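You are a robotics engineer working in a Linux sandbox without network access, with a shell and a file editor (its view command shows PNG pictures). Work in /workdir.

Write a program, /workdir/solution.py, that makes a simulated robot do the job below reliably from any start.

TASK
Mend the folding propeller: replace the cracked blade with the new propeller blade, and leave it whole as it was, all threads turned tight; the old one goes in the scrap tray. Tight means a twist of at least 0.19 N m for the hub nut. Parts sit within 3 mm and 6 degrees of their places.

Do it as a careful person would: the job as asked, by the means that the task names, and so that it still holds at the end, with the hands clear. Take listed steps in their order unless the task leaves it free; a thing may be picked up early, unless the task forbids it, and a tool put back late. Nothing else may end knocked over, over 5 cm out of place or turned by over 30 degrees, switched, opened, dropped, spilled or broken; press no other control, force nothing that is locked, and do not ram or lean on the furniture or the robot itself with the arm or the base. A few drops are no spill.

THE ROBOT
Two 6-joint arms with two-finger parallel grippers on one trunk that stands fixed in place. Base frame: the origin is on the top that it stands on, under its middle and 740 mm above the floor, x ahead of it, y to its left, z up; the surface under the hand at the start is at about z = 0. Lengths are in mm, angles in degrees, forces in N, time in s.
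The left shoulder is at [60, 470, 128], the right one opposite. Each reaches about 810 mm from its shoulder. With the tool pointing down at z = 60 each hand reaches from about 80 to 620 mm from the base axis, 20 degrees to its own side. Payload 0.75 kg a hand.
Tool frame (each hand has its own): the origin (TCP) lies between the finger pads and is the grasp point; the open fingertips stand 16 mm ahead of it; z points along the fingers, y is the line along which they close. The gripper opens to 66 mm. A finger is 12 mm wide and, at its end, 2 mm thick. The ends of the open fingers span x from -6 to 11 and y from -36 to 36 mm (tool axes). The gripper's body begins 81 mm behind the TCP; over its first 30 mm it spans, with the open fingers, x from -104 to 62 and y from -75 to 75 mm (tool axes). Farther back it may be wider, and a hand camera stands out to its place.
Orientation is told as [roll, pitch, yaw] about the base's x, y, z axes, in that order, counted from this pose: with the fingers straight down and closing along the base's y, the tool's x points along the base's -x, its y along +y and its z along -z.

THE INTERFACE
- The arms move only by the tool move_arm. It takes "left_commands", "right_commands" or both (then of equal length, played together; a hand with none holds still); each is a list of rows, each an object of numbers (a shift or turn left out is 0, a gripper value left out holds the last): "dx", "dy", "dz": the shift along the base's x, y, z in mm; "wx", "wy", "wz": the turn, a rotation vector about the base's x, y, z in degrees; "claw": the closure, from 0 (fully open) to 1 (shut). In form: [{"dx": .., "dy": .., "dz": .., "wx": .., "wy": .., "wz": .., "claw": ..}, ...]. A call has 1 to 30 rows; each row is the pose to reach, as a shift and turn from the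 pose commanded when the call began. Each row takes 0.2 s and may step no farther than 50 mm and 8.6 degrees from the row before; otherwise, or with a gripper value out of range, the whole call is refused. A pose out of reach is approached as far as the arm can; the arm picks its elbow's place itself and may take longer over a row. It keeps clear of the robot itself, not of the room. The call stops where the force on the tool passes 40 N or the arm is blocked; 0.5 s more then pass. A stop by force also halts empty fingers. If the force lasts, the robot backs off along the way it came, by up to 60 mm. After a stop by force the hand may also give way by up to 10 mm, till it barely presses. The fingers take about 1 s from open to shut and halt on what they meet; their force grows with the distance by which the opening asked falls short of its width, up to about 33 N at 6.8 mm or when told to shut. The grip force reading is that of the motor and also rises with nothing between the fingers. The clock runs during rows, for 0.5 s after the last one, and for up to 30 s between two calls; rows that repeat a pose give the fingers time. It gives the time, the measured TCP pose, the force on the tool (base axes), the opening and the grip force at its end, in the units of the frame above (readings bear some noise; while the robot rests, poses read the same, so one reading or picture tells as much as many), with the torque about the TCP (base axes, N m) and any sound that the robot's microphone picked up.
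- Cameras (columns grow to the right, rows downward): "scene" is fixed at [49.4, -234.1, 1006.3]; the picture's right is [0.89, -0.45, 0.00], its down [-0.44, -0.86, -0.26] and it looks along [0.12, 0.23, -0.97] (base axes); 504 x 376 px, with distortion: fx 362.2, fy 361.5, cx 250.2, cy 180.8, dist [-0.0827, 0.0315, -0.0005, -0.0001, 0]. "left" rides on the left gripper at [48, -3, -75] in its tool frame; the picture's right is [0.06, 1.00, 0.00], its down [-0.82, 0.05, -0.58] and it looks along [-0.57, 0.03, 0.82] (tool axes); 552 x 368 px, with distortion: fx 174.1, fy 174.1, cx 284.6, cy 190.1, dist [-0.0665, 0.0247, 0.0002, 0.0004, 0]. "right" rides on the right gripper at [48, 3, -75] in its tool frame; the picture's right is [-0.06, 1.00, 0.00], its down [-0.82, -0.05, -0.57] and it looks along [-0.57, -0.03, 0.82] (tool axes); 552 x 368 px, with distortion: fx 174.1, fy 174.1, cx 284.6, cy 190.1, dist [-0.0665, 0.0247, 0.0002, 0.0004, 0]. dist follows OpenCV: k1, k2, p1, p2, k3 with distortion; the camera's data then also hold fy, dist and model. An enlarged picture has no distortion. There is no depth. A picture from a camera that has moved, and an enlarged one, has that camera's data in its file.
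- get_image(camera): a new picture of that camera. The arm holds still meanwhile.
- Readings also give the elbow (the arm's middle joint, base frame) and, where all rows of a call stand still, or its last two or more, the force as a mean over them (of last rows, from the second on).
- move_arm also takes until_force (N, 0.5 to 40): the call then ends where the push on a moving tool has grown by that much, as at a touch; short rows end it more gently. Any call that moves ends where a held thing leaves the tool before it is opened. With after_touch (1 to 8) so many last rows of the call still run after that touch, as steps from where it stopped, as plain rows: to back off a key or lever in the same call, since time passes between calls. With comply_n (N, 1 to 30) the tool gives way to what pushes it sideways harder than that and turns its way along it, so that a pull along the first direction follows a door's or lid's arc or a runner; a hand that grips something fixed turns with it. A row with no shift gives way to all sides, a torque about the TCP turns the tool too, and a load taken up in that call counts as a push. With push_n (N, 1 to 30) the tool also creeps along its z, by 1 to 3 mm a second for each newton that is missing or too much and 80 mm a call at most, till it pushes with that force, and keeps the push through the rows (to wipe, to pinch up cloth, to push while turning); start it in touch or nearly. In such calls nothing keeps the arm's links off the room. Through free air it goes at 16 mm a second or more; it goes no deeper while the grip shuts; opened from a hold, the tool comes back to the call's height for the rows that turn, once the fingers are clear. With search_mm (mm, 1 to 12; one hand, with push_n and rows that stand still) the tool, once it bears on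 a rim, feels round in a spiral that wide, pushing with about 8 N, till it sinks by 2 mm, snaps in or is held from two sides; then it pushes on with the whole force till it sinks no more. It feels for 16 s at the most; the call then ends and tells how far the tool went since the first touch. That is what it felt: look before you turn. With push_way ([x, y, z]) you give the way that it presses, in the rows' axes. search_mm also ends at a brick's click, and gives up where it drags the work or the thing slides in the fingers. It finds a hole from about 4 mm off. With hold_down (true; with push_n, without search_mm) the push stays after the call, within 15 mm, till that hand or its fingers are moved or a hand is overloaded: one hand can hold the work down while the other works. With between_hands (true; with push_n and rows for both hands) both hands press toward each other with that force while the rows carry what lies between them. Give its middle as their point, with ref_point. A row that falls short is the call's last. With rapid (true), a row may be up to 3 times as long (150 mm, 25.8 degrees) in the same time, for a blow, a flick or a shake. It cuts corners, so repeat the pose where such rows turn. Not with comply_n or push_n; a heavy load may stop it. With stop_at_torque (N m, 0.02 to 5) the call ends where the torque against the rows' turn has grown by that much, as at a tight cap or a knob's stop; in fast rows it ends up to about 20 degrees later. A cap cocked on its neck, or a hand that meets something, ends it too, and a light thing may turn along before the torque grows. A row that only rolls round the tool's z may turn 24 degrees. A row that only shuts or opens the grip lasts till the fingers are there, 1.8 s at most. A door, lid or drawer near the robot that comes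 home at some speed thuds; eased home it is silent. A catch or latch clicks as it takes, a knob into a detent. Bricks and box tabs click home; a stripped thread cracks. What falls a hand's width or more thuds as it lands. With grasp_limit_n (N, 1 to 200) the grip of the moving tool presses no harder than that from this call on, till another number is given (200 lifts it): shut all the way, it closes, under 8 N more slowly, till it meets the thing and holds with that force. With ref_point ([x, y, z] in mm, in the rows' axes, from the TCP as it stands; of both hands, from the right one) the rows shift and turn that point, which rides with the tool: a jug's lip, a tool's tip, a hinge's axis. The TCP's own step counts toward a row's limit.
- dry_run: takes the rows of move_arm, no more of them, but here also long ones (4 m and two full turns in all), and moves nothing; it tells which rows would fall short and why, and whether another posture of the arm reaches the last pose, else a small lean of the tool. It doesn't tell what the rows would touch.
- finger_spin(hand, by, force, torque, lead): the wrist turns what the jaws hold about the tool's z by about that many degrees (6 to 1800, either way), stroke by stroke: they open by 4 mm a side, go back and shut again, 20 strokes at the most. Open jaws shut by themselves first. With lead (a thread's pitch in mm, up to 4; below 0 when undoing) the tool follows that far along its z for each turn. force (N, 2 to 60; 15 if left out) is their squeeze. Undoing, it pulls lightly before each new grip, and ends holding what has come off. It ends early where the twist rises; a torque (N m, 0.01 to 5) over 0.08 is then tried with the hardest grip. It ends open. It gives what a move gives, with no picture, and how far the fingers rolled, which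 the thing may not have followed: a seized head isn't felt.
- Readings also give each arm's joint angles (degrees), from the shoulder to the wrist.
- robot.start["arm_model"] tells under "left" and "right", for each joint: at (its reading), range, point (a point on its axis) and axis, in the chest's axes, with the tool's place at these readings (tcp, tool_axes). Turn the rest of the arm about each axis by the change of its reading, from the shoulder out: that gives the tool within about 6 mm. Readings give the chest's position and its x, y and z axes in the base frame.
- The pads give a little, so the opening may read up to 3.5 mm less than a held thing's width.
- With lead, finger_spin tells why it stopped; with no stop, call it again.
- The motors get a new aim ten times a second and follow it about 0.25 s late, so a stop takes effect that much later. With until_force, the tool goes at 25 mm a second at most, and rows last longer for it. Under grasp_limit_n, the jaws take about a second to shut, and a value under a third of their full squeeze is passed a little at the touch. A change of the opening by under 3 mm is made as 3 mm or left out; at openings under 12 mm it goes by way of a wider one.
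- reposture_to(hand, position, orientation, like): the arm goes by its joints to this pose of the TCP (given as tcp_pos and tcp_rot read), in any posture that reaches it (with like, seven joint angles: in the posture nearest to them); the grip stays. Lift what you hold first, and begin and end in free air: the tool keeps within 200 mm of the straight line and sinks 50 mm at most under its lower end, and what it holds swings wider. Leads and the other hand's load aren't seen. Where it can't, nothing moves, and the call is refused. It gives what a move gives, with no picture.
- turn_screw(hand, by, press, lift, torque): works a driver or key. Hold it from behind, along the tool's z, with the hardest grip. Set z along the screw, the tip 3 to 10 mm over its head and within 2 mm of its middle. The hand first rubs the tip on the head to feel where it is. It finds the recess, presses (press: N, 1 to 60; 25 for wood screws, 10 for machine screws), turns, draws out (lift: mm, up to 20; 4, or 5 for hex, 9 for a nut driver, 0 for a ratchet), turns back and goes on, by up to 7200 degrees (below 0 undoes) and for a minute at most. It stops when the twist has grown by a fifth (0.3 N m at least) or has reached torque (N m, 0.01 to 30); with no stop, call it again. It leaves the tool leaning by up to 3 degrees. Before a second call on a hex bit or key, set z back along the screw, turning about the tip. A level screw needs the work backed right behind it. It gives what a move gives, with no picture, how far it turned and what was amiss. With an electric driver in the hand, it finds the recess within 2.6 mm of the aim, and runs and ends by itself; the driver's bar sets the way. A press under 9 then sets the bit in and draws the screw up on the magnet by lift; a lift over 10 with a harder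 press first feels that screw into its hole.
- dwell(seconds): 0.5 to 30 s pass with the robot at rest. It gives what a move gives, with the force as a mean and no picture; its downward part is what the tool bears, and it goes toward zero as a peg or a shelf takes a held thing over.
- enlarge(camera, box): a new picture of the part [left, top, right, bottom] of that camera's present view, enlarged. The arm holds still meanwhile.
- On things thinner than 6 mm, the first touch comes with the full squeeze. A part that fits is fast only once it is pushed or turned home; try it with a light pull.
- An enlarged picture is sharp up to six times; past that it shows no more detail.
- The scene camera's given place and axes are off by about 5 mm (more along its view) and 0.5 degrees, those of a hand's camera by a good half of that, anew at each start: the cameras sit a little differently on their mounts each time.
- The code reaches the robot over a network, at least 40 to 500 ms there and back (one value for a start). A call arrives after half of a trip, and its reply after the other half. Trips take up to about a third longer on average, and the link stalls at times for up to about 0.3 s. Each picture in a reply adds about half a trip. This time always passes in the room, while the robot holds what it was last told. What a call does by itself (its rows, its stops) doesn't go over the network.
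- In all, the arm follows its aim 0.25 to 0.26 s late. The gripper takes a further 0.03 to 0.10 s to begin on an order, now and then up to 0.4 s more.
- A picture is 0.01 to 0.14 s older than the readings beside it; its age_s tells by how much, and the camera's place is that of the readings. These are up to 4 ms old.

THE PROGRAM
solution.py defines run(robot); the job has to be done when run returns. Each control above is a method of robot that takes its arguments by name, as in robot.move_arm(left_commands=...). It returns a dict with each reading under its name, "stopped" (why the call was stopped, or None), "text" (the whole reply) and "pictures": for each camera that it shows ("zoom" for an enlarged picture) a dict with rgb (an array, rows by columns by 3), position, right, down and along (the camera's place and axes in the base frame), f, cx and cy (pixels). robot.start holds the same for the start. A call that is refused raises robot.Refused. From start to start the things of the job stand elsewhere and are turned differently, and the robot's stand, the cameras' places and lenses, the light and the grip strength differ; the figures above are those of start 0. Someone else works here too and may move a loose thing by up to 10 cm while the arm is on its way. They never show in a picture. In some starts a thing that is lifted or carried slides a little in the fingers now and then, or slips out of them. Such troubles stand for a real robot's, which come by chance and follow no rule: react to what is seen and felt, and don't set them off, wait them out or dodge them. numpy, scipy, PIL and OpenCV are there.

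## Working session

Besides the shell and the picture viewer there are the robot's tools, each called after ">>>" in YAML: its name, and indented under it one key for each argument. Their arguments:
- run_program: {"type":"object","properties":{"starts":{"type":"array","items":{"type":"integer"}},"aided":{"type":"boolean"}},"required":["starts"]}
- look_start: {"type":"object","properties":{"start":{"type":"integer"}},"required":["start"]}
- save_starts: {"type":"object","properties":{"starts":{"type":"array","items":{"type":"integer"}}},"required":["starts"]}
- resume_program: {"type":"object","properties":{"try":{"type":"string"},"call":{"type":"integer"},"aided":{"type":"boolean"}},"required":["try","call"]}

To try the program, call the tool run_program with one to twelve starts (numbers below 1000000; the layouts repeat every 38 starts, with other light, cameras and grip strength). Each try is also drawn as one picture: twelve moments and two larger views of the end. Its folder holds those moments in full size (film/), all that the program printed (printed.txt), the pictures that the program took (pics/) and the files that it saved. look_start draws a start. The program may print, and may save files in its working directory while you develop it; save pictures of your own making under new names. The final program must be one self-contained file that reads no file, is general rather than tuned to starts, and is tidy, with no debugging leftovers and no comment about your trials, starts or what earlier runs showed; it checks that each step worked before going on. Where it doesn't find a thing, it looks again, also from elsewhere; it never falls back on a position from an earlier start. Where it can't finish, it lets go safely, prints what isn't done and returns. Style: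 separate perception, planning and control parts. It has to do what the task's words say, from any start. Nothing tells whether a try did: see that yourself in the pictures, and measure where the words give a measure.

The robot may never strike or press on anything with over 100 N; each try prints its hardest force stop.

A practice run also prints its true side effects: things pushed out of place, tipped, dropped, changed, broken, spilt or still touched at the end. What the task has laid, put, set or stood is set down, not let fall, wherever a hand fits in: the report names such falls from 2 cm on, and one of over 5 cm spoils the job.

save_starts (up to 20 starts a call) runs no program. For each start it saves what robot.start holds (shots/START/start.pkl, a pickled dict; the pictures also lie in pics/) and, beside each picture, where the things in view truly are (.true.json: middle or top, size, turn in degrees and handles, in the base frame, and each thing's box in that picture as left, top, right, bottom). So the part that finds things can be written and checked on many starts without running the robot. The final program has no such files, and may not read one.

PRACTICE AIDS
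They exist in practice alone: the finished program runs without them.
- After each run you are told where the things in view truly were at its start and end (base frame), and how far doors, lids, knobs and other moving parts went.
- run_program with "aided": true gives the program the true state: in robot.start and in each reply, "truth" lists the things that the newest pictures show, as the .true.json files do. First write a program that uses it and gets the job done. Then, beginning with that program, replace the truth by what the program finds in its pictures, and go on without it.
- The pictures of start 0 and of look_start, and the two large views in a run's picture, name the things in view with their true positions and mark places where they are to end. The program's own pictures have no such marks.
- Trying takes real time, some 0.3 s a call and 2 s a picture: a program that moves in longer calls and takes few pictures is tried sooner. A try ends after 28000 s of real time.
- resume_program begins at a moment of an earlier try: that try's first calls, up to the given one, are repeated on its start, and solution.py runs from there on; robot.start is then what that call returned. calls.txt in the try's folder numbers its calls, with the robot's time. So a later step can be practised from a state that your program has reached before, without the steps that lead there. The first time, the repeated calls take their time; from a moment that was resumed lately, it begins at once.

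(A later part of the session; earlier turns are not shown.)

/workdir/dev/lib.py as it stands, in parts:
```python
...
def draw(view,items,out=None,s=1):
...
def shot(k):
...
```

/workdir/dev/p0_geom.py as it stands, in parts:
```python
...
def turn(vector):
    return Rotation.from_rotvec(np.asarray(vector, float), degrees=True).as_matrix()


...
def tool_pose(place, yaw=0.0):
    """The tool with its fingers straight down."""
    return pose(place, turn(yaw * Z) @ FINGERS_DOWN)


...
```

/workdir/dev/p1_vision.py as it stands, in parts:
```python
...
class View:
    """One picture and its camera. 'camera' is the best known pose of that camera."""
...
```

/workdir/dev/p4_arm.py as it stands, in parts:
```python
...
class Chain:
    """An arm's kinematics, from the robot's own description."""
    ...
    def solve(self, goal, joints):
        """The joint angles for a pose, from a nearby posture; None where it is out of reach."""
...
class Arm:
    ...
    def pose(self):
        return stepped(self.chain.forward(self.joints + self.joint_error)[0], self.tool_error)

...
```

```bash
cd /workdir; cat dev/x0.py dev/e10.py dev/e11.py; ls runs; ls start0/pics
```

```text
def stand_shape(sides=(1,-1)):
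    s=list(PLATE)
    for k in sides: s+=placed([BLADE_WING],blade_seat(k),0.5)
    return s
def find_stand(view,middle,radius,yaws):
    foot=[carry(blade_seat(k),BLADE_FOOTPRINT) for k in (1,-1)]
    sc,p=search(view,'orange',foot,BLADE_SEAT,middle,radius,yaws,most=1)[0]
    log('search',sc,six(p))
    return shifted(p,-BLADE_SEAT*Z)
def calib(arm,wide):
    tool=wide.camera@inverse(arm.mount)
    z=arm.link.look_closer(arm.side,wide,carry(tool,np.vstack(finger_edges(arm.opening))))
    vs=[copy.copy(wide),z]
    for v in vs: v.camera=arm.mount
    f=fit(vs,[Contour(e,'dark','light',0.7) for e in finger_edges(arm.opening)],pose(),[3,3,3,.3,.3,.3],8)
    log('mount',gap(f.pose,pose()),f.support)
    arm.mount=inverse(f.pose)@arm.mount; wide.camera=arm.pose@arm.mount
def fix(arm,S,shape,first=False,tag='fix'):
    v=arm.look(); g=S
    if first: calib(arm,v)
    arm.hide_fingers(v)
    if first: g=find_stand(v,S[:3,3],40,yaw_of(S)+np.arange(-10,11,2.))
    f=fit([v],shape,g,[15,15,15,4,4,4] if first else [3,3,3,1,1,1],14 if first else 4)
    keep(tag,v,(shape,f.pose))
    old=arm.pose; arm.set_true_pose(S@inverse(f.pose)@old); v.camera=arm.pose@arm.mount
    log(tag,gap(arm.pose,old),f.support,f.count,f.doubt)
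    return v
def begin(robot):
    link=Link(robot); L,R=Arm(link,'left'),Arm(link,'right')
    w=View(robot.start['pictures']['scene'])
    S=find_stand(w,(220,0),200,np.arange(-88,90,4.))
    z=link.look_closer('scene',w,carry(S,slab(100,400,(0,100))))
    f=fit([z],stand_shape()+placed(BAR,flat_pose((0,0,BAR_SEAT),90)),S,[10,10,10,.5,.5,4],8)
    log('scene',six(f.pose),f.support); S=flat_pose(f.pose[:3,3]*[1,1,0],yaw_of(f.pose))
    return link,L,R,S
REPLAY=('012_start3',87)

def strokes(a,angle,n,rise):
    rows=[]; aim=a.aim
    k=int(np.ceil(abs(angle)/24.01))
    def row(p,**c): rows.append({**dict(zip(ROW_KEYS,map(float,gap(p,a.aim)))),**c})
    for _ in range(n):
        row(aim,claw=1.0)
        for i in range(1,k+1): row(aim@flat_pose((0,0,0),-angle*i/k*0.995))
        row(aim@flat_pose((0,0,0),-angle*0.995),claw=1-35/66)
        for i in range(k-1,-1,-1): row(aim@flat_pose((0,0,0),-angle*i/k*0.995))
    a.link.call('move_arm',**{a.side+'_commands':rows})
def rest(a,goal=None):
    j=a.joints if goal is None else a.joints_along([goal])[0]
    a.send([a.chain.forward(j+a.sag)[0]])
def closeup(a,S,tag,r=45,z=(30,95)):
    v=a.look(); zz=a.link.look_closer(a.side,v,carry(S,slab(2*r,2*r,z))); keep(tag,zz,([],S)); return zz
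def put(a,S,x,y,ztcp,yaw,tag):
    a.move(S@tool_pose((x,y,130),yaw),S@tool_pose((x,y,ztcp+15),yaw)); st(a,tag+' above'); log('sag',a.sag)
    s=a.move(S@tool_pose((x,y,ztcp-6),yaw),pace=2,until_force=4); st(a,tag+' down'); truth(tag)
    a.open_to(60); truth(tag); a.move(S@tool_pose((x,y,130),yaw)); truth(tag); st(a,'up'); log('sag',a.sag)
def run(robot):
  robot=Rec(robot)
  try:
    link,L,R,S=begin(robot)
    a,o=(L,R) if S[1,3]>-20 else (R,L)
    o.move(tool_pose((330,o.sign*470,270)))
    yaw=-90*a.sign
    at=lambda z,x=0,y=0,yw=yaw:S@tool_pose((x,y,z),yw)
    extra(link.call('dry_run',left_commands=[{'dz':900}]))
    st(a); a.anchor(); st(a,'anchored'); extra(link.readings)
    a.move(at(190)); st(a); log('sag',a.sag)
    bar=placed(BAR,flat_pose((0,0,BAR_SEAT),90))
    sh=stand_shape()+bar+placed(SPINNER,pose((0,0,SPINNER_SEAT)))
    fix(a,S,sh,True)
    a.move(at(135)); st(a); fix(a,S,sh); log('sag',a.sag)
    a.move(at(88),pace=8); a.settle(at(88),1.0); log('sag',a.sag)
    a.shut(); st(a,'shut')
    a.move(at(140),pace=5)
    put(a,S,85,60,88-62,yaw,'spinner')
    sh=stand_shape()+bar
    a.move(at(110)); fix(a,S,sh); closeup(a,S,'nut'); log('sag',a.sag)
    for k in (72,72,-144):
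        a.roll(k); st(a,'rolled'); log(a.joints); fix(a,S,sh); closeup(a,S,'nut')
    a.open_to(44)
    a.move(at(81),pace=6); fix(a,S,sh); a.settle(at(81),0.7); st(a,'at nut'); fix(a,S,sh); closeup(a,S,'nut')
    a.roll(-10); st(a,'free-'); a.roll(10); st(a,'free+')
    log('CHECKPOINT')
    for k in range(8):
        a.shut(); st(a,'shut'); a.roll(144); st(a,'roll'); link.look('scene'); truth('nut','bar')
        a.open_to(38); a.roll(-144); st(a,'back')
    a.aim=a.chain.forward(a.joints+np.array([0,-1.1,-.4,0,0,0]))[0]; a.sag=np.array([0,-1.1,-.4,0,0,0]); a.anchor(); st(a,'anchored')
    a.move(at(86),pace=4); st(a); fix(a,S,sh); a.settle(at(86),0.8); st(a)
    for k in range(14):
        rest(a,at(86+k)); strokes(a,144,2,0); st(a,'strokes')
        if k%2: link.look('scene'); truth('nut')
    closeup(a,S,'spun'); a.shut()
    a.move(shifted(a.pose,5*Z),pace=3,free=False); st(a); closeup(a,S,'lifted'); truth('nut','bar')
  finally: done()
REPLAY=('014_start3',103)

def strokes(a,angle,n,rise):
    rows=[]; aim=a.aim
    k=int(np.ceil(abs(angle)/24.01))
    def row(p,**c): rows.append({**dict(zip(ROW_KEYS,map(float,gap(p,a.aim)))),**c})
    for _ in range(n):
        row(aim,claw=1.0)
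        for i in range(1,k+1): row(aim@flat_pose((0,0,0),-angle*i/k*0.995))
        row(aim@flat_pose((0,0,0),-angle*0.995),claw=1-35/66)
        for i in range(k-1,-1,-1): row(aim@flat_pose((0,0,0),-angle*i/k*0.995))
    a.link.call('move_arm',**{a.side+'_commands':rows})
def rest(a,goal=None):
    j=a.joints if goal is None else a.joints_along([goal])[0]
    a.send([a.chain.forward(j+a.sag)[0]])
def closeup(a,S,tag,r=45,z=(30,95)):
    v=a.look(); zz=a.link.look_closer(a.side,v,carry(S,slab(2*r,2*r,z))); keep(tag,zz,([],S)); return zz
def put(a,S,x,y,ztcp,yaw,tag):
    a.move(S@tool_pose((x,y,130),yaw),S@tool_pose((x,y,ztcp+15),yaw)); st(a,tag+' above'); log('sag',a.sag)
    s=a.move(S@tool_pose((x,y,ztcp-6),yaw),pace=2,until_force=4); st(a,tag+' down'); truth(tag)
    a.open_to(60); truth(tag); a.move(S@tool_pose((x,y,130),yaw)); truth(tag); st(a,'up'); log('sag',a.sag)
def run(robot):
  robot=Rec(robot)
  try:
    link,L,R,S=begin(robot)
    a,o=(L,R) if S[1,3]>-20 else (R,L)
    o.move(tool_pose((330,o.sign*470,270)))
    yaw=-90*a.sign
    at=lambda z,x=0,y=0,yw=yaw:S@tool_pose((x,y,z),yw)
    extra(link.call('dry_run',left_commands=[{'dz':900}]))
    st(a); a.anchor(); st(a,'anchored'); extra(link.readings)
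    a.move(at(190)); st(a); log('sag',a.sag)
    bar=placed(BAR,flat_pose((0,0,BAR_SEAT),90))
    sh=stand_shape()+bar+placed(SPINNER,pose((0,0,SPINNER_SEAT)))
    fix(a,S,sh,True)
    a.move(at(135)); st(a); fix(a,S,sh); log('sag',a.sag)
    a.move(at(88),pace=8); a.settle(at(88),1.0); log('sag',a.sag)
    a.shut(); st(a,'shut')
    a.move(at(140),pace=5)
    put(a,S,85,60,88-62,yaw,'spinner')
    sh=stand_shape()+bar
    a.move(at(110)); fix(a,S,sh); closeup(a,S,'nut'); log('sag',a.sag)
    for k in (72,72,-144):
        a.roll(k); st(a,'rolled'); log(a.joints); fix(a,S,sh); closeup(a,S,'nut')
    a.open_to(44)
    a.move(at(81),pace=6); fix(a,S,sh); a.settle(at(81),0.7); st(a,'at nut'); fix(a,S,sh); closeup(a,S,'nut')
    a.roll(-10); st(a,'free-'); a.roll(10); st(a,'free+')
    log('CHECKPOINT')
    for k in range(8):
        a.shut(); st(a,'shut'); a.roll(144); st(a,'roll'); link.look('scene'); truth('nut','bar')
        a.open_to(38); a.roll(-144); st(a,'back')
    a.aim=a.chain.forward(a.joints+np.array([0,-1.1,-.4,0,0,0]))[0]; a.sag=np.array([0,-1.1,-.4,0,0,0]); a.anchor(); st(a,'anchored')
    a.move(at(86),pace=4); st(a); fix(a,S,sh); a.settle(at(86),0.8); st(a)
    for k in range(4):
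        rest(a,at(86+k)); strokes(a,144,2,0); st(a,'strokes')
        if k==1: link.look('scene'); truth('nut')
    def down(x,y,z,tag,w):
        a.move(at(135,x,y),at(z+12,x,y)); fix(a,S,stand_shape()); st(a,'above')
        a.move(at(z,x,y),pace=3,free=False); st(a,'down')
        a.move(at(z-3,x,y),pace=3,free=False); st(a,'down'); link.look('scene'); truth(tag); closeup(a,S@pose((x,y,0)),tag+'_put',45,(0,30))
        a.open_to(w); a.move(at(70,x,y),pace=8); link.look('scene'); truth(tag); closeup(a,S@pose((x,y,0)),tag+'_put',45,(0,30))
    a.shut(); st(a,'shut'); closeup(a,S,'held',25,(60,90))
    a.move(at(97),pace=1.5,free=False); st(a,'lift'); truth('nut')
    a.move(at(125),pace=4); st(a,'lift'); closeup(a,S,'held',30,(60,125)); truth('nut')
    down(85,-10,19.5,'nut',45)
    a.move(at(135,85,-10),at(120),at(100,0,30)); fix(a,S,sh); closeup(a,S,'bare',40)
    a.move(at(110)); a.move(at(80),pace=6); fix(a,S,sh); a.move(at(70.5),pace=3); log(a.settle(at(70.5),0.8)); st(a); closeup(a,S,'bar',40)
    a.shut(); st(a,'shut'); closeup(a,S,'bar',40)
    for z in (76,85,95,115):
        a.move(at(z),pace=2,free=False); st(a,'lift'); link.look('scene'); truth('bar','blade')
    closeup(a,S,'bar_held',45,(60,110))
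    down(85,-90,17.5,'bar',45)
    a.move(at(135,85,-90),at(120)); fix(a,S,stand_shape()); closeup(a,S,'bare',40)
    a.move(at(110,0,-44),at(75,0,-44),pace=8); fix(a,S,stand_shape()); a.open_to(36)
    a.move(at(60,0,-47),pace=3); log(a.settle(at(60,0,-47),0.8)); st(a); closeup(a,S@pose((0,-30,0)),'neck',30,(40,60))
    log('CHECKPOINT')
    a.shut(); st(a,'shut'); closeup(a,S@pose((0,-30,0)),'neck',30,(40,60))
    for z in (65,72,80,95):
        a.move(at(z,0,-47),pace=2,free=False); st(a,'lift'); link.look('scene'); truth('blade')
    closeup(a,S@pose((0,-30,0)),'blade_held',35,(40,90)); keep('wide',a.look())
    a.move(at(110,50,-47)); closeup(a,S@pose((0,-20,0)),'bare',35,(40,90)); keep('wide',a.look())
    w=link.look('scene'); keep('scene',link.look_closer('scene',w,carry(S,slab(100,100,(0,100)))))
    keep('scene',link.look_closer('scene',w,carry(S@pose((0,-130,0)),slab(100,100,(0,100)))))
  finally: done()
003_start4
004_start4
005_start4
006_start3
006_start34
007_start3
007_start34
008_start3
009_start3
010_start3
011_start3
012_start3
013_start3
014_start3
015_start3
000_left.json
000_left.png
000_right.json
000_right.png
000_scene.json
000_scene.png
```

View /workdir/start0/pics/000_scene.png

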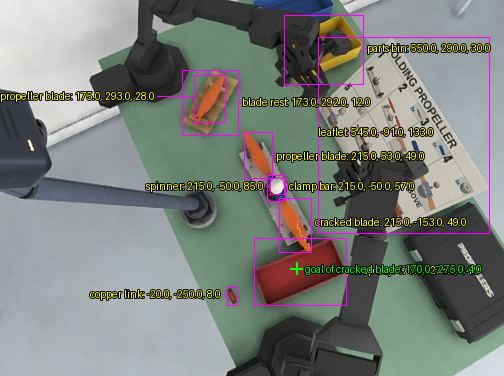

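```bash
cd /workdir; cat runs/015_start3/log.txt | cut -c1-220 | tail -90; ls runs/015_start3 | head -80
```

```text
#79 roll left [220.17  58.6   89.58  -1.23   0.53  53.12] F [-0.6, -1.2, 0.3] T [0.34, 0.34, -0.01] w 24.90 g 32.70 t 93.80
#80    truth clamp bar [215.0, 50.0, 58.0] -90.00 0
#80    truth hub nut [215.0, 50.0, 73.0] -157.00 0
#82 back left [220.83  59.1   89.49   0.61  -1.15 -90.14] F [-0.2, -3.0, -3.0] T [-0.26, -0.22, -0.05] w 37.70 g 0.20 t 97.20
#83 shut left [220.4   59.59  89.57   0.61  -0.97 -90.55] F [-1.5, 2.6, -1.2] T [-0.33, -0.18, 0.02] w 24.40 g 32.70 t 98.50
#84 roll left [219.81  57.77  90.02  -1.27   0.74  52.63] F [1.6, -7.7, 1.3] T [0.4, 0.21, -0.01] w 24.40 g 33.30 t 100.60
#85    truth clamp bar [215.0, 50.0, 58.0] -90.00 0
#85    truth hub nut [215.0, 50.0, 73.0] -17.00 0
#87 back left [220.92  59.12  90.34   0.79  -1.12 -89.75] F [2.2, -5.8, -1.1] T [0.26, 0.05, 0.02] w 38.30 g 0.00 t 104.00
#88 anchored left [220.84  58.8   90.56   0.7   -1.23 -89.84] F [-1.6, 0.9, -1.7] T [-0.14, -0.14, -0.09] w 38.30 g 0.10 t 106.20
#89  left [219.57  59.92  84.96  -0.33   0.15 -90.98] F [-7.8, 16.8, -2.5] T [-0.33, -0.21, -0.01] w 38.30 g 0.10 t 107.30
#90 fix [-0.02 -0.18 -0.27  0.05  0.07 -0.03] 0.53 275 [0.06 0.17 0.19 0.13 0.08 0.05]
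#94  left [219.65  59.6   85.04  -0.09   0.02 -91.  ] F [6.5, -18.9, 0.4] T [0.28, 0.2, 0.04] w 38.30 g 0.00 t 111.20
#96 strokes left [220.65  59.4   86.22  -0.03  -0.02 -89.91] F [1.3, -2.8, -0.8] T [-0.19, 0.04, 0.04] w 35.10 g 0.00 t 119.70
#98 strokes left [220.48  58.7   87.21   0.08  -0.12 -90.12] F [1.3, -3.5, -0.4] T [-0.05, -0.01, -0.04] w 35.40 g 0.10 t 128.30
#99    truth hub nut [215.0, 50.0, 75.0] 119.00 0
#101 strokes left [220.15  59.05  88.42  -0.13  -0.03 -89.93] F [-0.8, 0.1, -1.2] T [-0.03, 0.01, 0.05] w 35.40 g 0.10 t 136.90
#103 strokes left [220.    58.07  89.39   0.07  -0.21 -89.93] F [-1.3, 0.7, -0.9] T [-0.16, -0.08, -0.05] w 34.80 g 0.00 t 145.20
#104 shut left [220.27  58.47  89.47   0.09  -0.14 -90.54] F [-2.1, 2.9, 0.1] T [-0.39, -0.03, -0.01] w 24.10 g 33.20 t 148.10
#107 lift left [220.42  58.67  94.81  -0.05   0.14 -90.61] F [-0.7, -2.1, -10.5] T [-0.39, -0.17, -0.03] w 24.10 g 33.10 t 150.60
#107    truth hub nut [215.0, 51.0, 83.0] -75.00 0
#108 lift left [220.22  60.38 127.11  -0.08  -0.3  -90.88] F [-0.9, 1.1, -9.3] T [-0.37, -0.21, -0.01] w 24.10 g 32.90 t 152.90
#110    truth hub nut [215.0, 52.0, 115.0] -75.00 0
#112 fix [ 0.41  0.03 -1.16 -0.05  0.09  0.04] 0.49 25 [0.36 3.   0.98 0.9  0.97 0.43]
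#112 above left [306.03  49.42  29.46  -0.07   0.22 -90.33] F [2.7, -3.8, 5.9] T [0.24, 0.22, 0.07] w 24.10 g 33.50 t 155.90
#113 down left [305.69  47.74  20.21   0.08  -0.07 -90.74] F [5.3, -7.5, 14.7] T [0.41, 0.11, 0.02] w 24.10 g 32.90 t 157.70
#114 down left [305.65  47.19  20.34   0.22  -0.57 -90.8 ] F [5.9, -9.9, 19.5] T [0.51, 0.23, 0.05] w 24.10 g 32.70 t 158.80
#115    truth hub nut [300.0, 39.0, 8.0] -75.00 0
#120    truth hub nut [300.0, 38.0, 8.0] -75.00 0
#124 fix [ 0.52  0.25  1.44 -0.02 -0.1  -0.05] 0.70 413 [0.06 0.3  0.24 0.13 0.08 0.04]
#129 fix [-0.59  0.08 -0.69 -0.    0.03  0.06] 0.67 346 [0.06 0.17 0.17 0.13 0.07 0.04]
#132 True
#132  left [220.24  60.1   69.47  -0.09   0.1  -90.52] F [0.3, 1.7, 2.9] T [0.21, 0.14, 0.0] w 45.20 g 0.10 t 173.50
#135 shut left [220.14  60.1   69.17  -0.1    0.2  -90.53] F [0.7, -0.5, 7.1] T [0.16, 0.19, 0.03] w 23.20 g 33.10 t 175.50
#138 lift left [221.    59.53  75.86  -0.01   0.28 -91.  ] F [2.6, -4.8, -6.6] T [-0.06, 0.03, 0.02] w 23.20 g 33.30 t 177.50
#139    truth propeller blade [269.0, 372.0, 28.0] -5.00 0
#139    truth propeller blade [215.0, 153.0, 49.0] 90.00 0
#139    truth clamp bar [215.0, 49.0, 65.0] -90.00 0
#139    truth cracked blade [215.0, -53.0, 49.0] -90.00 0
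#139    truth blade rest [267.0, 372.0, 12.0] -95.00 0
#140 lift left [220.53  59.49  85.43  -0.14   0.27 -90.89] F [-1.7, 2.3, -10.3] T [-0.28, -0.23, -0.08] w 23.20 g 33.30 t 179.40
#141    truth propeller blade [269.0, 372.0, 28.0] -5.00 0
#141    truth propeller blade [215.0, 153.0, 49.0] 90.00 0
#141    truth clamp bar [215.0, 49.0, 74.0] -90.00 0
#141    truth cracked blade [215.0, -53.0, 49.0] -90.00 0
#141    truth blade rest [267.0, 372.0, 12.0] -95.00 0
#142 lift left [220.48  59.53  98.     0.24  -0.29 -90.37] F [0.9, 2.8, -9.8] T [-0.34, 0.0, -0.04] w 23.20 g 33.50 t 181.40
#143    truth propeller blade [269.0, 372.0, 28.0] -5.00 0
#143    truth propeller blade [215.0, 153.0, 49.0] 90.00 0
#143    truth clamp bar [214.0, 49.0, 87.0] -90.00 1
#143    truth cracked blade [215.0, -53.0, 49.0] -90.00 0
#143    truth blade rest [267.0, 372.0, 12.0] -95.00 0
#144 lift left [220.16  59.84 118.54   0.19  -0.14 -90.98] F [-1.8, 2.6, -9.4] T [-0.3, -0.14, 0.02] w 23.20 g 33.20 t 184.10
#145    truth propeller blade [269.0, 372.0, 28.0] -5.00 0
#145    truth propeller blade [215.0, 153.0, 49.0] 90.00 0
#145    truth clamp bar [214.0, 50.0, 108.0] -90.00 0
#145    truth cracked blade [215.0, -53.0, 49.0] -90.00 0
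#145    truth blade rest [267.0, 372.0, 12.0] -95.00 0
#149 fix [-3.29  2.76 -1.89  0.03  0.03  0.23] 0.45 40 [0.38 0.93 0.78 0.73 0.94 0.41]
#149 above left [300.89 -27.39  26.62  -0.36   0.04 -90.1 ] F [2.6, -6.3, 5.3] T [0.25, 0.16, -0.03] w 23.20 g 33.00 t 187.80
#150 down left [305.8  -32.17  16.7   -0.22  -0.19 -90.59] F [-13.4, 25.3, 0.2] T [0.12, 0.12, 0.06] w 23.20 g 32.70 t 189.60
#151 down left [306.79 -32.28  16.98   0.37  -0.15 -90.5 ] F [12.3, -27.0, 3.2] T [0.45, 0.33, 0.03] w 23.20 g 32.90 t 190.50
#152    truth clamp bar [302.0, -43.0, 5.0] -90.00 1
#157    truth clamp bar [302.0, -43.0, 5.0] -90.00 0
#161 fix [ 2.24 -1.25  2.16  0.08  0.06 -0.3 ] 0.81 304 [0.07 0.39 0.32 0.17 0.13 0.04]
#165 fix [-1.28  0.36 -0.91 -0.04 -0.07  0.01] 0.64 181 [0.07 0.38 0.26 0.17 0.14 0.06]
#167 True
#167  left [219.7   12.9   60.73   0.19  -0.04 -90.92] F [-6.1, 17.2, -0.4] T [0.29, 0.17, 0.07] w 36.00 g 0.00 t 204.60
#169 CHECKPOINT
#170 shut left [220.43  10.3   60.68   0.33  -0.64 -90.99] F [-3.4, 6.6, 2.5] T [0.08, -0.05, 0.0] w 18.80 g 32.40 t 206.50
#173 lift left [220.16  11.1   63.95   0.09  -0.25 -90.74] F [0.6, -2.6, -11.0] T [-0.47, -0.14, -0.1] w 18.80 g 33.20 t 208.30
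#174    truth propeller blade [269.0, 372.0, 28.0] -5.00 0
#174    truth propeller blade [215.0, 153.0, 49.0] 90.00 0
#174    truth cracked blade [215.0, -52.0, 52.0] -90.00 0
#174    truth blade rest [267.0, 372.0, 12.0] -95.00 0
#175 lift left [220.32  11.    71.35   0.07  -0.25 -90.71] F [0.7, -6.7, -11.8] T [-0.54, -0.14, -0.02] w 18.80 g 33.00 t 210.20
#176    truth propeller blade [269.0, 372.0, 28.0] -5.00 0
#176    truth propeller blade [215.0, 153.0, 49.0] 90.00 0
#176    truth cracked blade [215.0, -52.0, 60.0] -90.00 0
#176    truth blade rest [267.0, 372.0, 12.0] -95.00 0
#177 lift left [219.32  14.48  82.43  -0.09   0.34 -90.64] F [0.6, 0.6, -8.8] T [-0.31, -0.07, -0.01] w 18.80 g 33.00 t 212.20
#178    truth propeller blade [269.0, 372.0, 28.0] -5.00 0
#178    truth propeller blade [215.0, 153.0, 49.0] 90.00 0
#178    truth cracked blade [214.0, -48.0, 71.0] -90.00 0
#178    truth blade rest [267.0, 372.0, 12.0] -95.00 0
#179 lift left [220.23  13.49  95.5   -0.08  -0.07 -90.73] F [-0.1, 3.4, -9.0] T [-0.29, -0.19, -0.02] w 18.80 g 33.10 t 214.50
#180    truth propeller blade [269.0, 372.0, 28.0] -5.00 0
#180    truth propeller blade [215.0, 153.0, 49.0] 90.00 0
#180    truth cracked blade [215.0, -50.0, 85.0] -90.00 0
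#180    truth blade rest [267.0, 372.0, 12.0] -95.00 0
calls.txt
film
film.png
log.txt
pics
printed.txt
rec.pkl
solution.py
v007_fix.pkl
v007_fix.png
v009_fix.pkl
v009_fix.png
v022_fix.pkl
v022_fix.png
v024_nut.pkl
v024_nut.png
v026_fix.pkl
v026_fix.png
v028_nut.pkl
v028_nut.png
v030_fix.pkl
v030_fix.png
v032_nut.pkl
v032_nut.png
v034_fix.pkl
v034_fix.png
v036_nut.pkl
v036_nut.png
v039_fix.pkl
v039_fix.png
v043_fix.pkl
v043_fix.png
v045_nut.pkl
v045_nut.png
v090_fix.pkl
v090_fix.png
v106_held.pkl
v106_held.png
v110_held.pkl
v110_held.png
v112_fix.pkl
v112_fix.png
v117_nut_put.pkl
v117_nut_put.png
v122_nut_put.pkl
v122_nut_put.png
v124_fix.pkl
v124_fix.png
v126_bare.pkl
v126_bare.png
v129_fix.pkl
v129_fix.png
v134_bar.pkl
v134_bar.png
v137_bar.pkl
v137_bar.png
v147_bar_held.pkl
v147_bar_held.png
v149_fix.pkl
v149_fix.png
v154_bar_put.pkl
v154_bar_put.png
v159_bar_put.pkl
v159_bar_put.png
v161_fix.pkl
v161_fix.png
v163_bare.pkl
v163_bare.png
v165_fix.pkl
v165_fix.png
v169_neck.pkl
v169_neck.png
v172_neck.pkl
v172_neck.png
v182_blade_held.pkl
v182_blade_held.png
v183_wide.pkl
v183_wide.png
v186_bare.pkl
v186_bare.png
```

```bash
cd /workdir; python3 - <<'E'
exec(open('/workdir/dev/lib.py').read())
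for k in range(38):
    s,T=shot(k)
    def f(n):
        t=T.get(n); 
        return '-' if t is None else f"({t['centre'][0]:.0f},{t['centre'][1]:.0f},{t['yaw']:.0f})"
    print(k,'hub',f('clamp bar'),'new',f('new'),'tray',f('scrap tray'),'leaf',f('leaflet'),[ (n,f(n)) for n in T if n not in('clamp bar','new','scrap tray','leaflet','good','spinner','cracked blade','blade rest')])
E
```

```text
0 hub (215,-50,-90) new (175,293,37) tray (170,-275,-95) leaf (545,-91,-92) [('parts bin', '(550,290,-90)'), ('copper link', '(-20,-250,-90)')]
1 hub (165,0,-90) new (172,288,32) tray (130,-250,-111) leaf (482,-15,-94) [('parts bin', '(500,340,-90)')]
2 hub (165,0,-90) new (115,266,25) tray (143,-276,-93) leaf (516,-18,-99) [('parts bin', '(500,340,-90)'), ('field case', '(520,-430,-90)')]
3 hub (215,50,-90) new (269,372,-5) tray (247,-273,-72) leaf (549,48,-94) [('parts bin', '(550,560,-90)'), ('copper link', '(-20,-150,-90)')]
4 hub (215,100,-90) new (288,428,15) tray (227,-221,-127) leaf (497,100,-99) [('field case', '(570,-330,-90)')]
5 hub (165,0,-90) new (123,297,9) tray (144,-268,-120) leaf (446,-10,-88) [('parts bin', '(500,340,-90)'), ('field case', '(520,-430,-90)')]
6 hub (165,100,-90) new (254,351,16) tray (254,-230,-79) leaf (505,80,-87) [('field case', '(520,-330,-90)'), ('parts bin', '(500,440,-90)')]
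7 hub (215,0,-90) new (181,297,26) tray (293,-344,-75) leaf (517,2,-98) [('parts bin', '(550,340,-90)'), ('copper link', '(-20,-200,-90)'), ('field case', '(570,-430,-90)')]
8 hub (115,0,-90) new (102,305,17) tray - leaf (452,7,-81) [('field case', '(470,-430,-90)'), ('parts bin', '(450,510,-90)')]
9 hub (215,0,-90) new (202,305,-34) tray (246,-296,-101) leaf (516,-3,-83) [('copper link', '(-20,-200,-90)'), ('field case', '(570,-430,-90)')]
10 hub (215,-50,-90) new (193,237,-7) tray (301,-392,-79) leaf (433,-45,-94) [('parts bin', '(550,290,-90)'), ('copper link', '(-20,-250,-90)')]
11 hub (165,0,-90) new (132,295,-5) tray (189,-308,-94) leaf (438,-3,-102) [('parts bin', '(500,340,-90)'), ('field case', '(520,-430,-90)')]
12 hub (215,50,-90) new (305,370,-11) tray (178,-285,-94) leaf (468,54,-82) [('parts bin', '(550,560,-90)'), ('copper link', '(-20,-150,-90)')]
13 hub (165,0,-90) new (254,292,-9) tray (174,-297,-128) leaf (521,35,-92) [('parts bin', '(500,340,-90)'), ('copper link', '(-70,-200,-90)')]
14 hub (165,0,-90) new (152,262,-22) tray (132,-268,-86) leaf (409,14,-92) [('parts bin', '(500,340,-90)'), ('field case', '(520,-430,-90)')]
15 hub (215,0,-90) new (193,238,4) tray (262,-284,-104) leaf (573,5,-98) [('parts bin', '(550,340,-90)'), ('copper link', '(-20,-200,-90)'), ('field case', '(570,-430,-90)')]
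16 hub (215,0,-90) new (241,269,22) tray (171,-297,-118) leaf (547,22,-86) [('parts bin', '(550,340,-90)'), ('field case', '(570,-430,-90)')]
17 hub (215,50,-90) new (243,364,37) tray (203,-288,-123) leaf (560,15,-97) [('parts bin', '(550,390,-90)'), ('copper link', '(-20,-150,-90)')]
18 hub (215,100,-90) new (308,436,13) tray (213,-131,-114) leaf (476,96,-83) [('field case', '(570,-330,-90)'), ('parts bin', '(550,440,-90)')]
19 hub (165,100,-90) new (257,375,1) tray (196,-237,-81) leaf - [('field case', '(520,-330,-90)'), ('parts bin', '(500,610,-90)')]
20 hub (215,50,-90) new (187,342,17) tray (219,-286,-105) leaf (468,44,-104) [('parts bin', '(550,390,-90)'), ('field case', '(570,-380,-90)'), ('copper link', '(-20,-150,-90)')]
21 hub (165,0,-90) new (201,331,24) tray (169,-260,-78) leaf (434,3,-82) [('parts bin', '(500,340,-90)')]
22 hub (215,-50,-90) new (167,231,-15) tray (295,-371,-61) leaf (574,-17,-101) [('parts bin', '(550,290,-90)'), ('copper link', '(-20,-250,-90)')]
23 hub (165,0,-90) new (210,275,34) tray (151,-243,-64) leaf (517,24,-82) [('parts bin', '(500,340,-90)'), ('field case', '(520,-430,-90)')]
24 hub (215,50,-90) new (227,340,38) tray (202,-266,-118) leaf (554,74,-80) [('field case', '(570,-380,-90)'), ('parts bin', '(550,390,-90)'), ('copper link', '(-20,-150,-90)')]
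25 hub (215,0,-90) new (163,308,24) tray (202,-215,-97) leaf (558,12,-100) [('copper link', '(-20,-200,-90)')]
26 hub (215,50,-90) new (247,288,3) tray (305,-289,-84) leaf (514,40,-83) [('parts bin', '(550,390,-90)'), ('field case', '(570,-380,-90)'), ('copper link', '(-20,-150,-90)')]
27 hub (215,50,-90) new (277,382,5) tray (305,-270,-82) leaf (431,50,-102) [('parts bin', '(550,560,-90)'), ('field case', '(570,-380,-90)'), ('copper link', '(-20,-150,-90)')]
28 hub (215,100,-90) new (263,398,-18) tray (195,-254,-64) leaf (403,84,-85) [('field case', '(570,-330,-90)'), ('parts bin', '(550,610,-90)')]
29 hub (165,50,-90) new (146,313,16) tray (245,-279,-115) leaf (514,61,-79) [('parts bin', '(500,560,-90)'), ('field case', '(520,-380,-90)')]
30 hub (165,0,-90) new (135,251,-5) tray (185,-233,-71) leaf (460,-9,-91) [('parts bin', '(500,340,-90)'), ('field case', '(520,-430,-90)')]
31 hub (215,50,-90) new (300,375,-26) tray (249,-296,-98) leaf (427,45,-86) [('parts bin', '(550,560,-90)')]
32 hub (215,100,-90) new (277,405,14) tray (196,-214,-118) leaf (525,127,-92) [('field case', '(570,-330,-90)'), ('parts bin', '(550,610,-90)')]
33 hub (215,-50,-90) new (197,270,34) tray (272,-392,-120) leaf (460,-38,-88) [('parts bin', '(550,290,-90)'), ('field case', '(570,-480,-90)')]
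34 hub (215,-50,-90) new (241,245,-23) tray (297,-372,-82) leaf (545,-57,-80) [('parts bin', '(550,290,-90)'), ('copper link', '(-20,-250,-90)')]
35 hub (215,100,-90) new (277,416,8) tray (313,-246,-110) leaf (560,94,-102) [('field case', '(570,-330,-90)'), ('parts bin', '(550,440,-90)')]
36 hub (215,50,-90) new (279,344,-37) tray (188,-273,-94) leaf (571,92,-90) [('parts bin', '(550,560,-90)'), ('field case', '(570,-380,-90)'), ('copper link', '(-20,-150,-90)')]
37 hub (215,50,-90) new (250,349,16) tray (308,-267,-98) leaf (508,74,-88) [('parts bin', '(550,560,-90)'), ('field case', '(570,-380,-90)'), ('copper link', '(-20,-150,-90)')]
```

```bash
cd /workdir; cat mont.py; D=runs/015_start3; python3 mont.py /tmp/m.png 3 1 $D/v106_held.png $D/v110_held.png $D/v126_bare.png $D/v137_bar.png $D/v147_bar_held.png $D/v163_bare.png $D/v172_neck.png $D/v182_blade_held.png $D/v183_wide.png
```

```text
import sys,cv2,numpy as np
def mont(files,out,cols=3,scale=1.0):
    ims=[cv2.imread(f) for f in files]
    h=max(i.shape[0] for i in ims); w=max(i.shape[1] for i in ims)
    o=[]
    for f,i in zip(files,ims):
        c=np.zeros((h,w,3),np.uint8); c[:i.shape[0],:i.shape[1]]=i
        cv2.putText(c,f.split('/')[-1][:-4],(3,14),0,0.5,(0,255,255),1)
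        o.append(c)
    while len(o)%cols: o.append(np.zeros((h,w,3),np.uint8))
    m=np.vstack([np.hstack(o[i:i+cols]) for i in range(0,len(o),cols)])
    if scale!=1: m=cv2.resize(m,None,fx=scale,fy=scale,interpolation=cv2.INTER_AREA if scale<1 else cv2.INTER_CUBIC)
    cv2.imwrite(out,m)
if __name__=='__main__':
    mont(sys.argv[4:],sys.argv[1],int(sys.argv[2]),float(sys.argv[3]))
```

View /tmp/m.png

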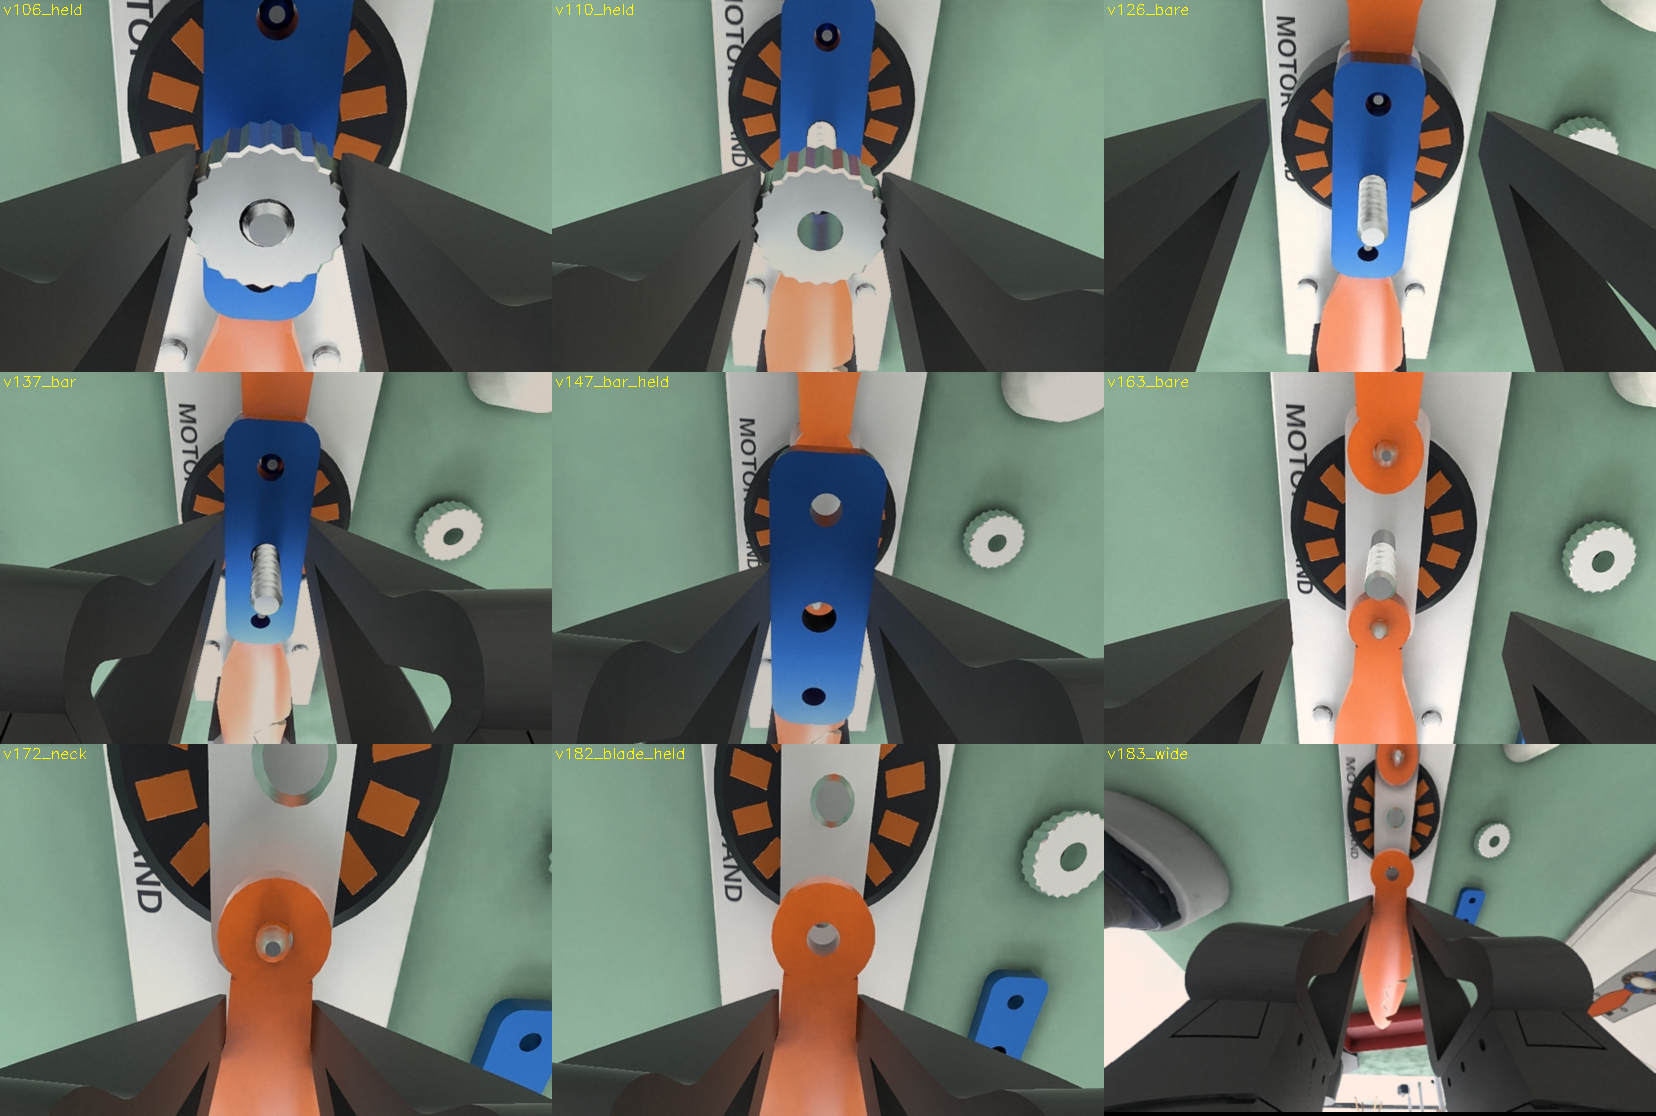

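```bash
cd /workdir; python3 - <<'E'
exec(open('/workdir/dev/lib.py').read())
s,T=shot(8)
print(s['arm_model']['left'])
c=Chain(s['arm_model']['left'],np.array(s['chest position']))
j0=np.array(s['left_joint angles'])[c.used]
for z in (60,100,135,170,200):
    for tilt in (0,10):
        best=None
        for y in range(100,-200,-2):
            g=tool_pose((215,y,z),-90)@pose((0,0,0),turn((0,tilt,0)))
            j=c.solve(g,j0)
            if j is None: break
            best=(y,round(np.hypot(155,470-y)),j,g[:3,2])
        print(z,tilt,best)
v=View(s['pictures']['scene']); draw(v,[],'/tmp/a.png',2)
E
```

```text
{'at': [13.73, -4.06, 0.0, 90.72, 0.1, 93.94, 13.65], 'range': [[-175.0, 175.0], [-104.0, 70.0], [0.0, 0.0], [2.0, 178.0], [-175.0, 175.0], [-105.0, 126.0], [-175.0, 175.0]], 'point': [[60.0, 470.0, -48.0], [60.0, 470.0, 0.0], [60.0, 470.0, 0.0], [97.1, 460.9, 303.5], [291.0, 413.6, 315.2], [388.0, 389.9, 321.0], [386.9, 389.9, 216.3]], 'axis': [[0.0, 0.0, -1.0], [0.2374, 0.9714, 0.0], [0.0, 0.0, 0.0], [0.2374, 0.9714, 0.0], [-0.9698, 0.237, -0.0584], [0.2375, 0.9714, -0.0017], [0.0104, -0.0008, 0.9999]], 'slides': [False, False, False, False, False, False, False], 'tcp': [386.0, 390.0, 121.3], 'tool_axes': [[-1.0, 0.0007, 0.0096], [0.0007, 1.0, 0.0008], [-0.0096, 0.0008, -1.0]]}
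60 0 (-100, 591, array([ 74.77,  64.03,  15.62,  -0.01, 100.4 , -15.28]), array([ 0.,  0., -1.]))
60 10 (-66, 558, array([ 74.79,  64.29,  15.69,  -2.78, 109.71, -15.98]), array([-0.  ,  0.17, -0.98]))
100 0 (-88, 579, array([ 74.46,  58.13,  19.57,  -0.01, 102.35, -15.59]), array([ 0.,  0., -1.]))
100 10 (-54, 546, array([ 74.48,  58.14,  20.15,  -2.87, 111.38, -16.39]), array([-0.  ,  0.17, -0.98]))
135 0 (-76, 568, array([ 74.13,  54.63,  19.59,  -0.01, 105.84, -15.92]), array([ 0.,  0., -1.]))
135 10 (-44, 537, array([ 74.21,  57.6 ,  14.31,  -3.07, 117.75, -17.04]), array([-0.  ,  0.17, -0.98]))
170 0 (-62, 554, array([ 73.74,  51.77,  18.19,  -0.01, 110.1 , -16.31]), array([ 0.,  0., -1.]))
170 10 (-28, 522, array([ 73.76,  51.21,  19.89,  -3.18, 118.52, -17.57]), array([-0.  ,  0.17, -0.98]))
200 0 (-48, 541, array([ 73.32,  49.71,  16.06,  -0.01, 114.29, -16.73]), array([ 0.,  0., -1.]))
200 10 (-14, 508, array([ 73.34,  48.64,  18.79,  -3.38, 122.16, -18.26]), array([-0.  ,  0.17, -0.98]))
```

View /tmp/a.png

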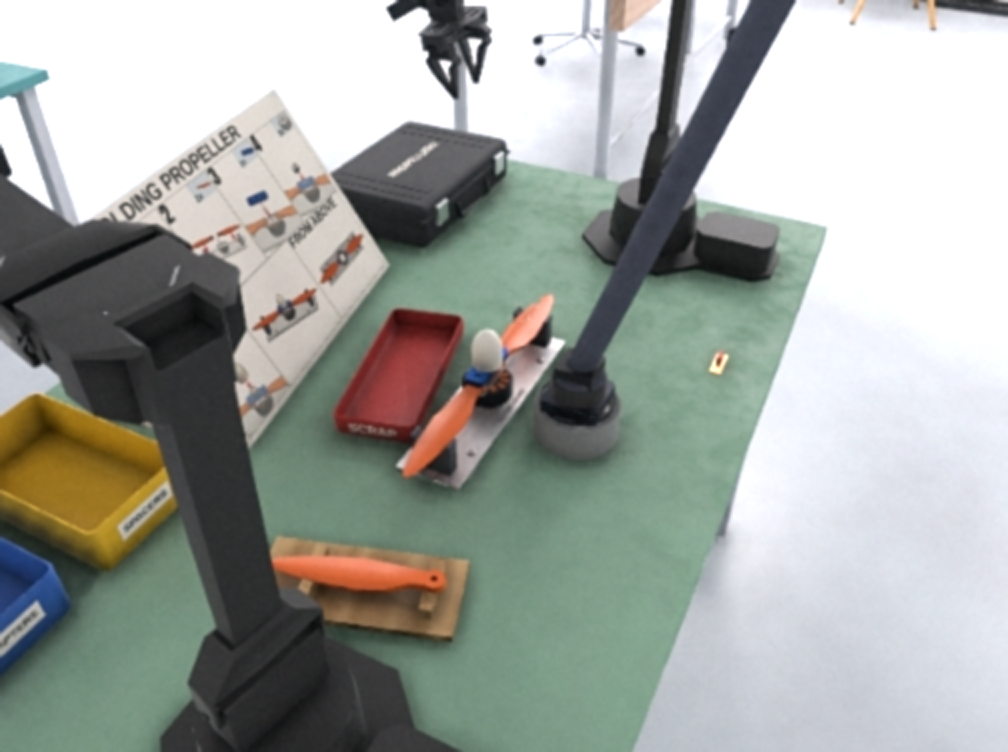

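```bash
cd /workdir; python3 - <<'E'
exec(open('/workdir/dev/lib.py').read())
ims=[]
for k in range(40):
    s,T=shot(k); p=s['pictures']['scene']; print(k,p['position'],p['along'],round(p['f']),np.asarray(p['rgb']).shape, s['left_tcp_pos'],s['right_tcp_pos'])
    ims.append(cv2.resize(np.asarray(p['rgb'],np.uint8)[:,:,::-1],(336,250)))
cv2.imwrite('/tmp/a.png',np.vstack([np.hstack(ims[i:i+6]) for i in range(0,36,6)]))
E
```

```text
0 [  49.4 -234.1 1006.3] [ 0.12  0.23 -0.97] 362 (376, 504, 3) [339.3, 103.6, 247.4] [300.9, -187.8, 278.4]
1 [-284.5 -396.2  822.8] [ 0.42  0.46 -0.78] 430 (376, 504, 3) [334.8, 117.0, 247.8] [272.6, -99.7, 295.9]
2 [-240.4 -249.3 1331.1] [ 0.25  0.24 -0.94] 479 (376, 504, 3) [328.2, 134.6, 247.7] [316.3, -159.3, 248.0]
3 [ -32.9  -52.2 1056. ] [ 0.21  0.12 -0.97] 397 (376, 504, 3) [342.5, 240.4, 248.8] [288.3, -33.3, 246.4]
4 [ -85.1   21.3 1114.7] [ 0.29  0.01 -0.96] 369 (376, 504, 3) [261.2, 327.4, 352.5] [396.0, -469.6, 204.5]
5 [-116.7 -186.4 1026.5] [ 0.24  0.15 -0.96] 395 (376, 504, 3) [325.7, 139.3, 273.7] [318.2, -155.1, 292.8]
6 [ -95.7 -233.5 1078. ] [ 0.33  0.2  -0.92] 383 (376, 504, 3) [277.0, 314.1, 351.3] [395.9, -469.5, 204.5]
7 [ -57.7 -161.6 1094.9] [ 0.23  0.18 -0.96] 416 (376, 504, 3) [319.4, 153.4, 248.1] [315.0, -161.5, 291.5]
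8 [-250.3  702.6  680. ] [ 0.34 -0.71 -0.61] 426 (376, 504, 3) [385.9, 390.0, 249.2] [396.0, -470.1, 204.9]
9 [-261.  -620.1  660.6] [ 0.48  0.65 -0.6 ] 440 (376, 504, 3) [273.3, 99.0, 281.5] [327.6, -134.3, 269.1]
10 [ -94.9   78.2 1066.7] [ 0.21 -0.13 -0.97] 396 (376, 504, 3) [346.2, 76.1, 246.7] [299.8, -189.4, 294.6]
11 [-132.7  243.7 1014.7] [ 0.25 -0.19 -0.95] 341 (376, 504, 3) [320.0, 152.4, 248.0] [315.9, -159.9, 248.9]
12 [ -81.2   71.2 1048.9] [ 0.2  -0.1  -0.97] 432 (376, 504, 3) [348.4, 232.8, 249.1] [284.6, -56.5, 272.8]
13 [ -56.9   96.4 1032.3] [ 0.2  -0.12 -0.97] 418 (376, 504, 3) [315.9, 160.7, 279.9] [258.3, -132.3, 297.4]
14 [-136.    12.9 1008.5] [ 0.27 -0.02 -0.96] 479 (376, 504, 3) [316.9, 158.2, 247.8] [317.9, -156.1, 248.2]
15 [-440.1 -733.3 1513.6] [ 0.38  0.44 -0.81] 479 (376, 504, 3) [341.6, 95.3, 247.2] [308.3, -174.5, 248.4]
16 [-119.4   92.   993.5] [ 0.29 -0.16 -0.94] 410 (376, 504, 3) [335.2, 115.8, 247.2] [324.0, -143.0, 248.3]
17 [-163.7 -312.6 1352.7] [ 0.25  0.26 -0.93] 479 (376, 504, 3) [305.1, 180.5, 249.0] [287.7, -37.6, 247.1]
18 [-135.8  175.9 1093.1] [ 0.36 -0.13 -0.92] 469 (376, 504, 3) [279.5, 312.2, 331.9] [396.1, -469.7, 204.3]
19 [-132.3 -237.8 1094.3] [ 0.36  0.21 -0.91] 378 (376, 504, 3) [353.6, 478.5, 320.2] [396.3, -469.5, 205.0]
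20 [-273.3 -413.8  858.8] [ 0.44  0.47 -0.77] 433 (376, 504, 3) [351.0, 228.0, 248.7] [351.7, -46.0, 239.4]
21 [-139.5 -187.8 1003.7] [ 0.28  0.17 -0.95] 408 (376, 504, 3) [308.7, 174.2, 247.9] [268.9, -108.7, 288.3]
22 [  25.5  -27.7 1108.9] [ 0.12 -0.02 -0.99] 400 (376, 504, 3) [348.2, 65.4, 247.1] [297.5, -192.6, 277.5]
23 [  -0.6   93.3 1023.2] [ 0.09 -0.13 -0.99] 394 (376, 504, 3) [320.4, 151.5, 285.2] [321.1, -149.1, 273.9]
24 [-311.4  486.   742.2] [ 0.5  -0.54 -0.67] 450 (376, 504, 3) [303.9, 182.5, 277.6] [339.1, -102.3, 247.2]
25 [-160.4  243.1 1349.3] [ 0.24 -0.13 -0.96] 479 (376, 504, 3) [264.7, 118.6, 295.2] [337.9, -105.3, 246.6]
26 [ -571.9 -1203.8  1008.5] [ 0.48  0.71 -0.51] 479 (376, 504, 3) [317.2, 158.8, 247.8] [350.0, -57.8, 246.6]
27 [-350.1 -497.4  716.6] [ 0.55  0.58 -0.6 ] 479 (376, 504, 3) [348.6, 231.6, 248.6] [342.2, -90.6, 247.3]
28 [-202.8 -615.9  837.6] [ 0.46  0.55 -0.7 ] 410 (376, 504, 3) [309.1, 365.9, 284.8] [395.8, -470.6, 204.2]
29 [-123.5  114.3 1045.8] [ 0.22 -0.12 -0.97] 412 (376, 504, 3) [324.6, 264.7, 298.3] [349.2, -58.9, 246.7]
30 [-319.3  133.9 1304.1] [ 0.34 -0.12 -0.93] 479 (376, 504, 3) [311.6, 169.3, 248.0] [316.6, -158.9, 248.4]
31 [-122.    97.1 1070.9] [ 0.29 -0.07 -0.95] 420 (376, 504, 3) [383.6, 282.5, 248.4] [280.6, -73.0, 276.3]
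32 [ -38.8  -80.2 1117.9] [ 0.25  0.07 -0.97] 365 (376, 504, 3) [389.0, 383.7, 282.0] [396.1, -469.3, 204.6]
33 [-148.1  -23.5 1098.5] [ 0.29 -0.07 -0.96] 479 (376, 504, 3) [349.2, 62.2, 246.9] [309.4, -282.0, 323.2]
34 [-278.8  488.8  702.3] [ 0.49 -0.6  -0.63] 415 (376, 504, 3) [348.2, 69.1, 247.2] [288.8, -205.4, 294.8]
35 [-334.5 -501.9  799.9] [ 0.56  0.53 -0.64] 479 (376, 504, 3) [295.5, 296.9, 308.3] [395.8, -470.1, 204.6]
36 [ -68.4   55.7 1029.1] [ 0.31 -0.04 -0.95] 428 (376, 504, 3) [333.8, 252.6, 249.2] [340.8, -97.3, 247.5]
37 [ -38.4 -163.6 1061.4] [ 0.23  0.21 -0.95] 432 (376, 504, 3) [360.7, 257.4, 249.0] [342.5, -90.5, 247.4]
38 [  -4.  -211.4 1002.5] [ 0.14  0.2  -0.97] 364 (376, 504, 3) [338.3, 106.5, 247.7] [302.0, -185.7, 249.1]
39 [-328.4 -573.4  617.7] [ 0.5   0.65 -0.57] 431 (376, 504, 3) [329.0, 131.5, 247.5] [341.4, -95.8, 246.7]
```

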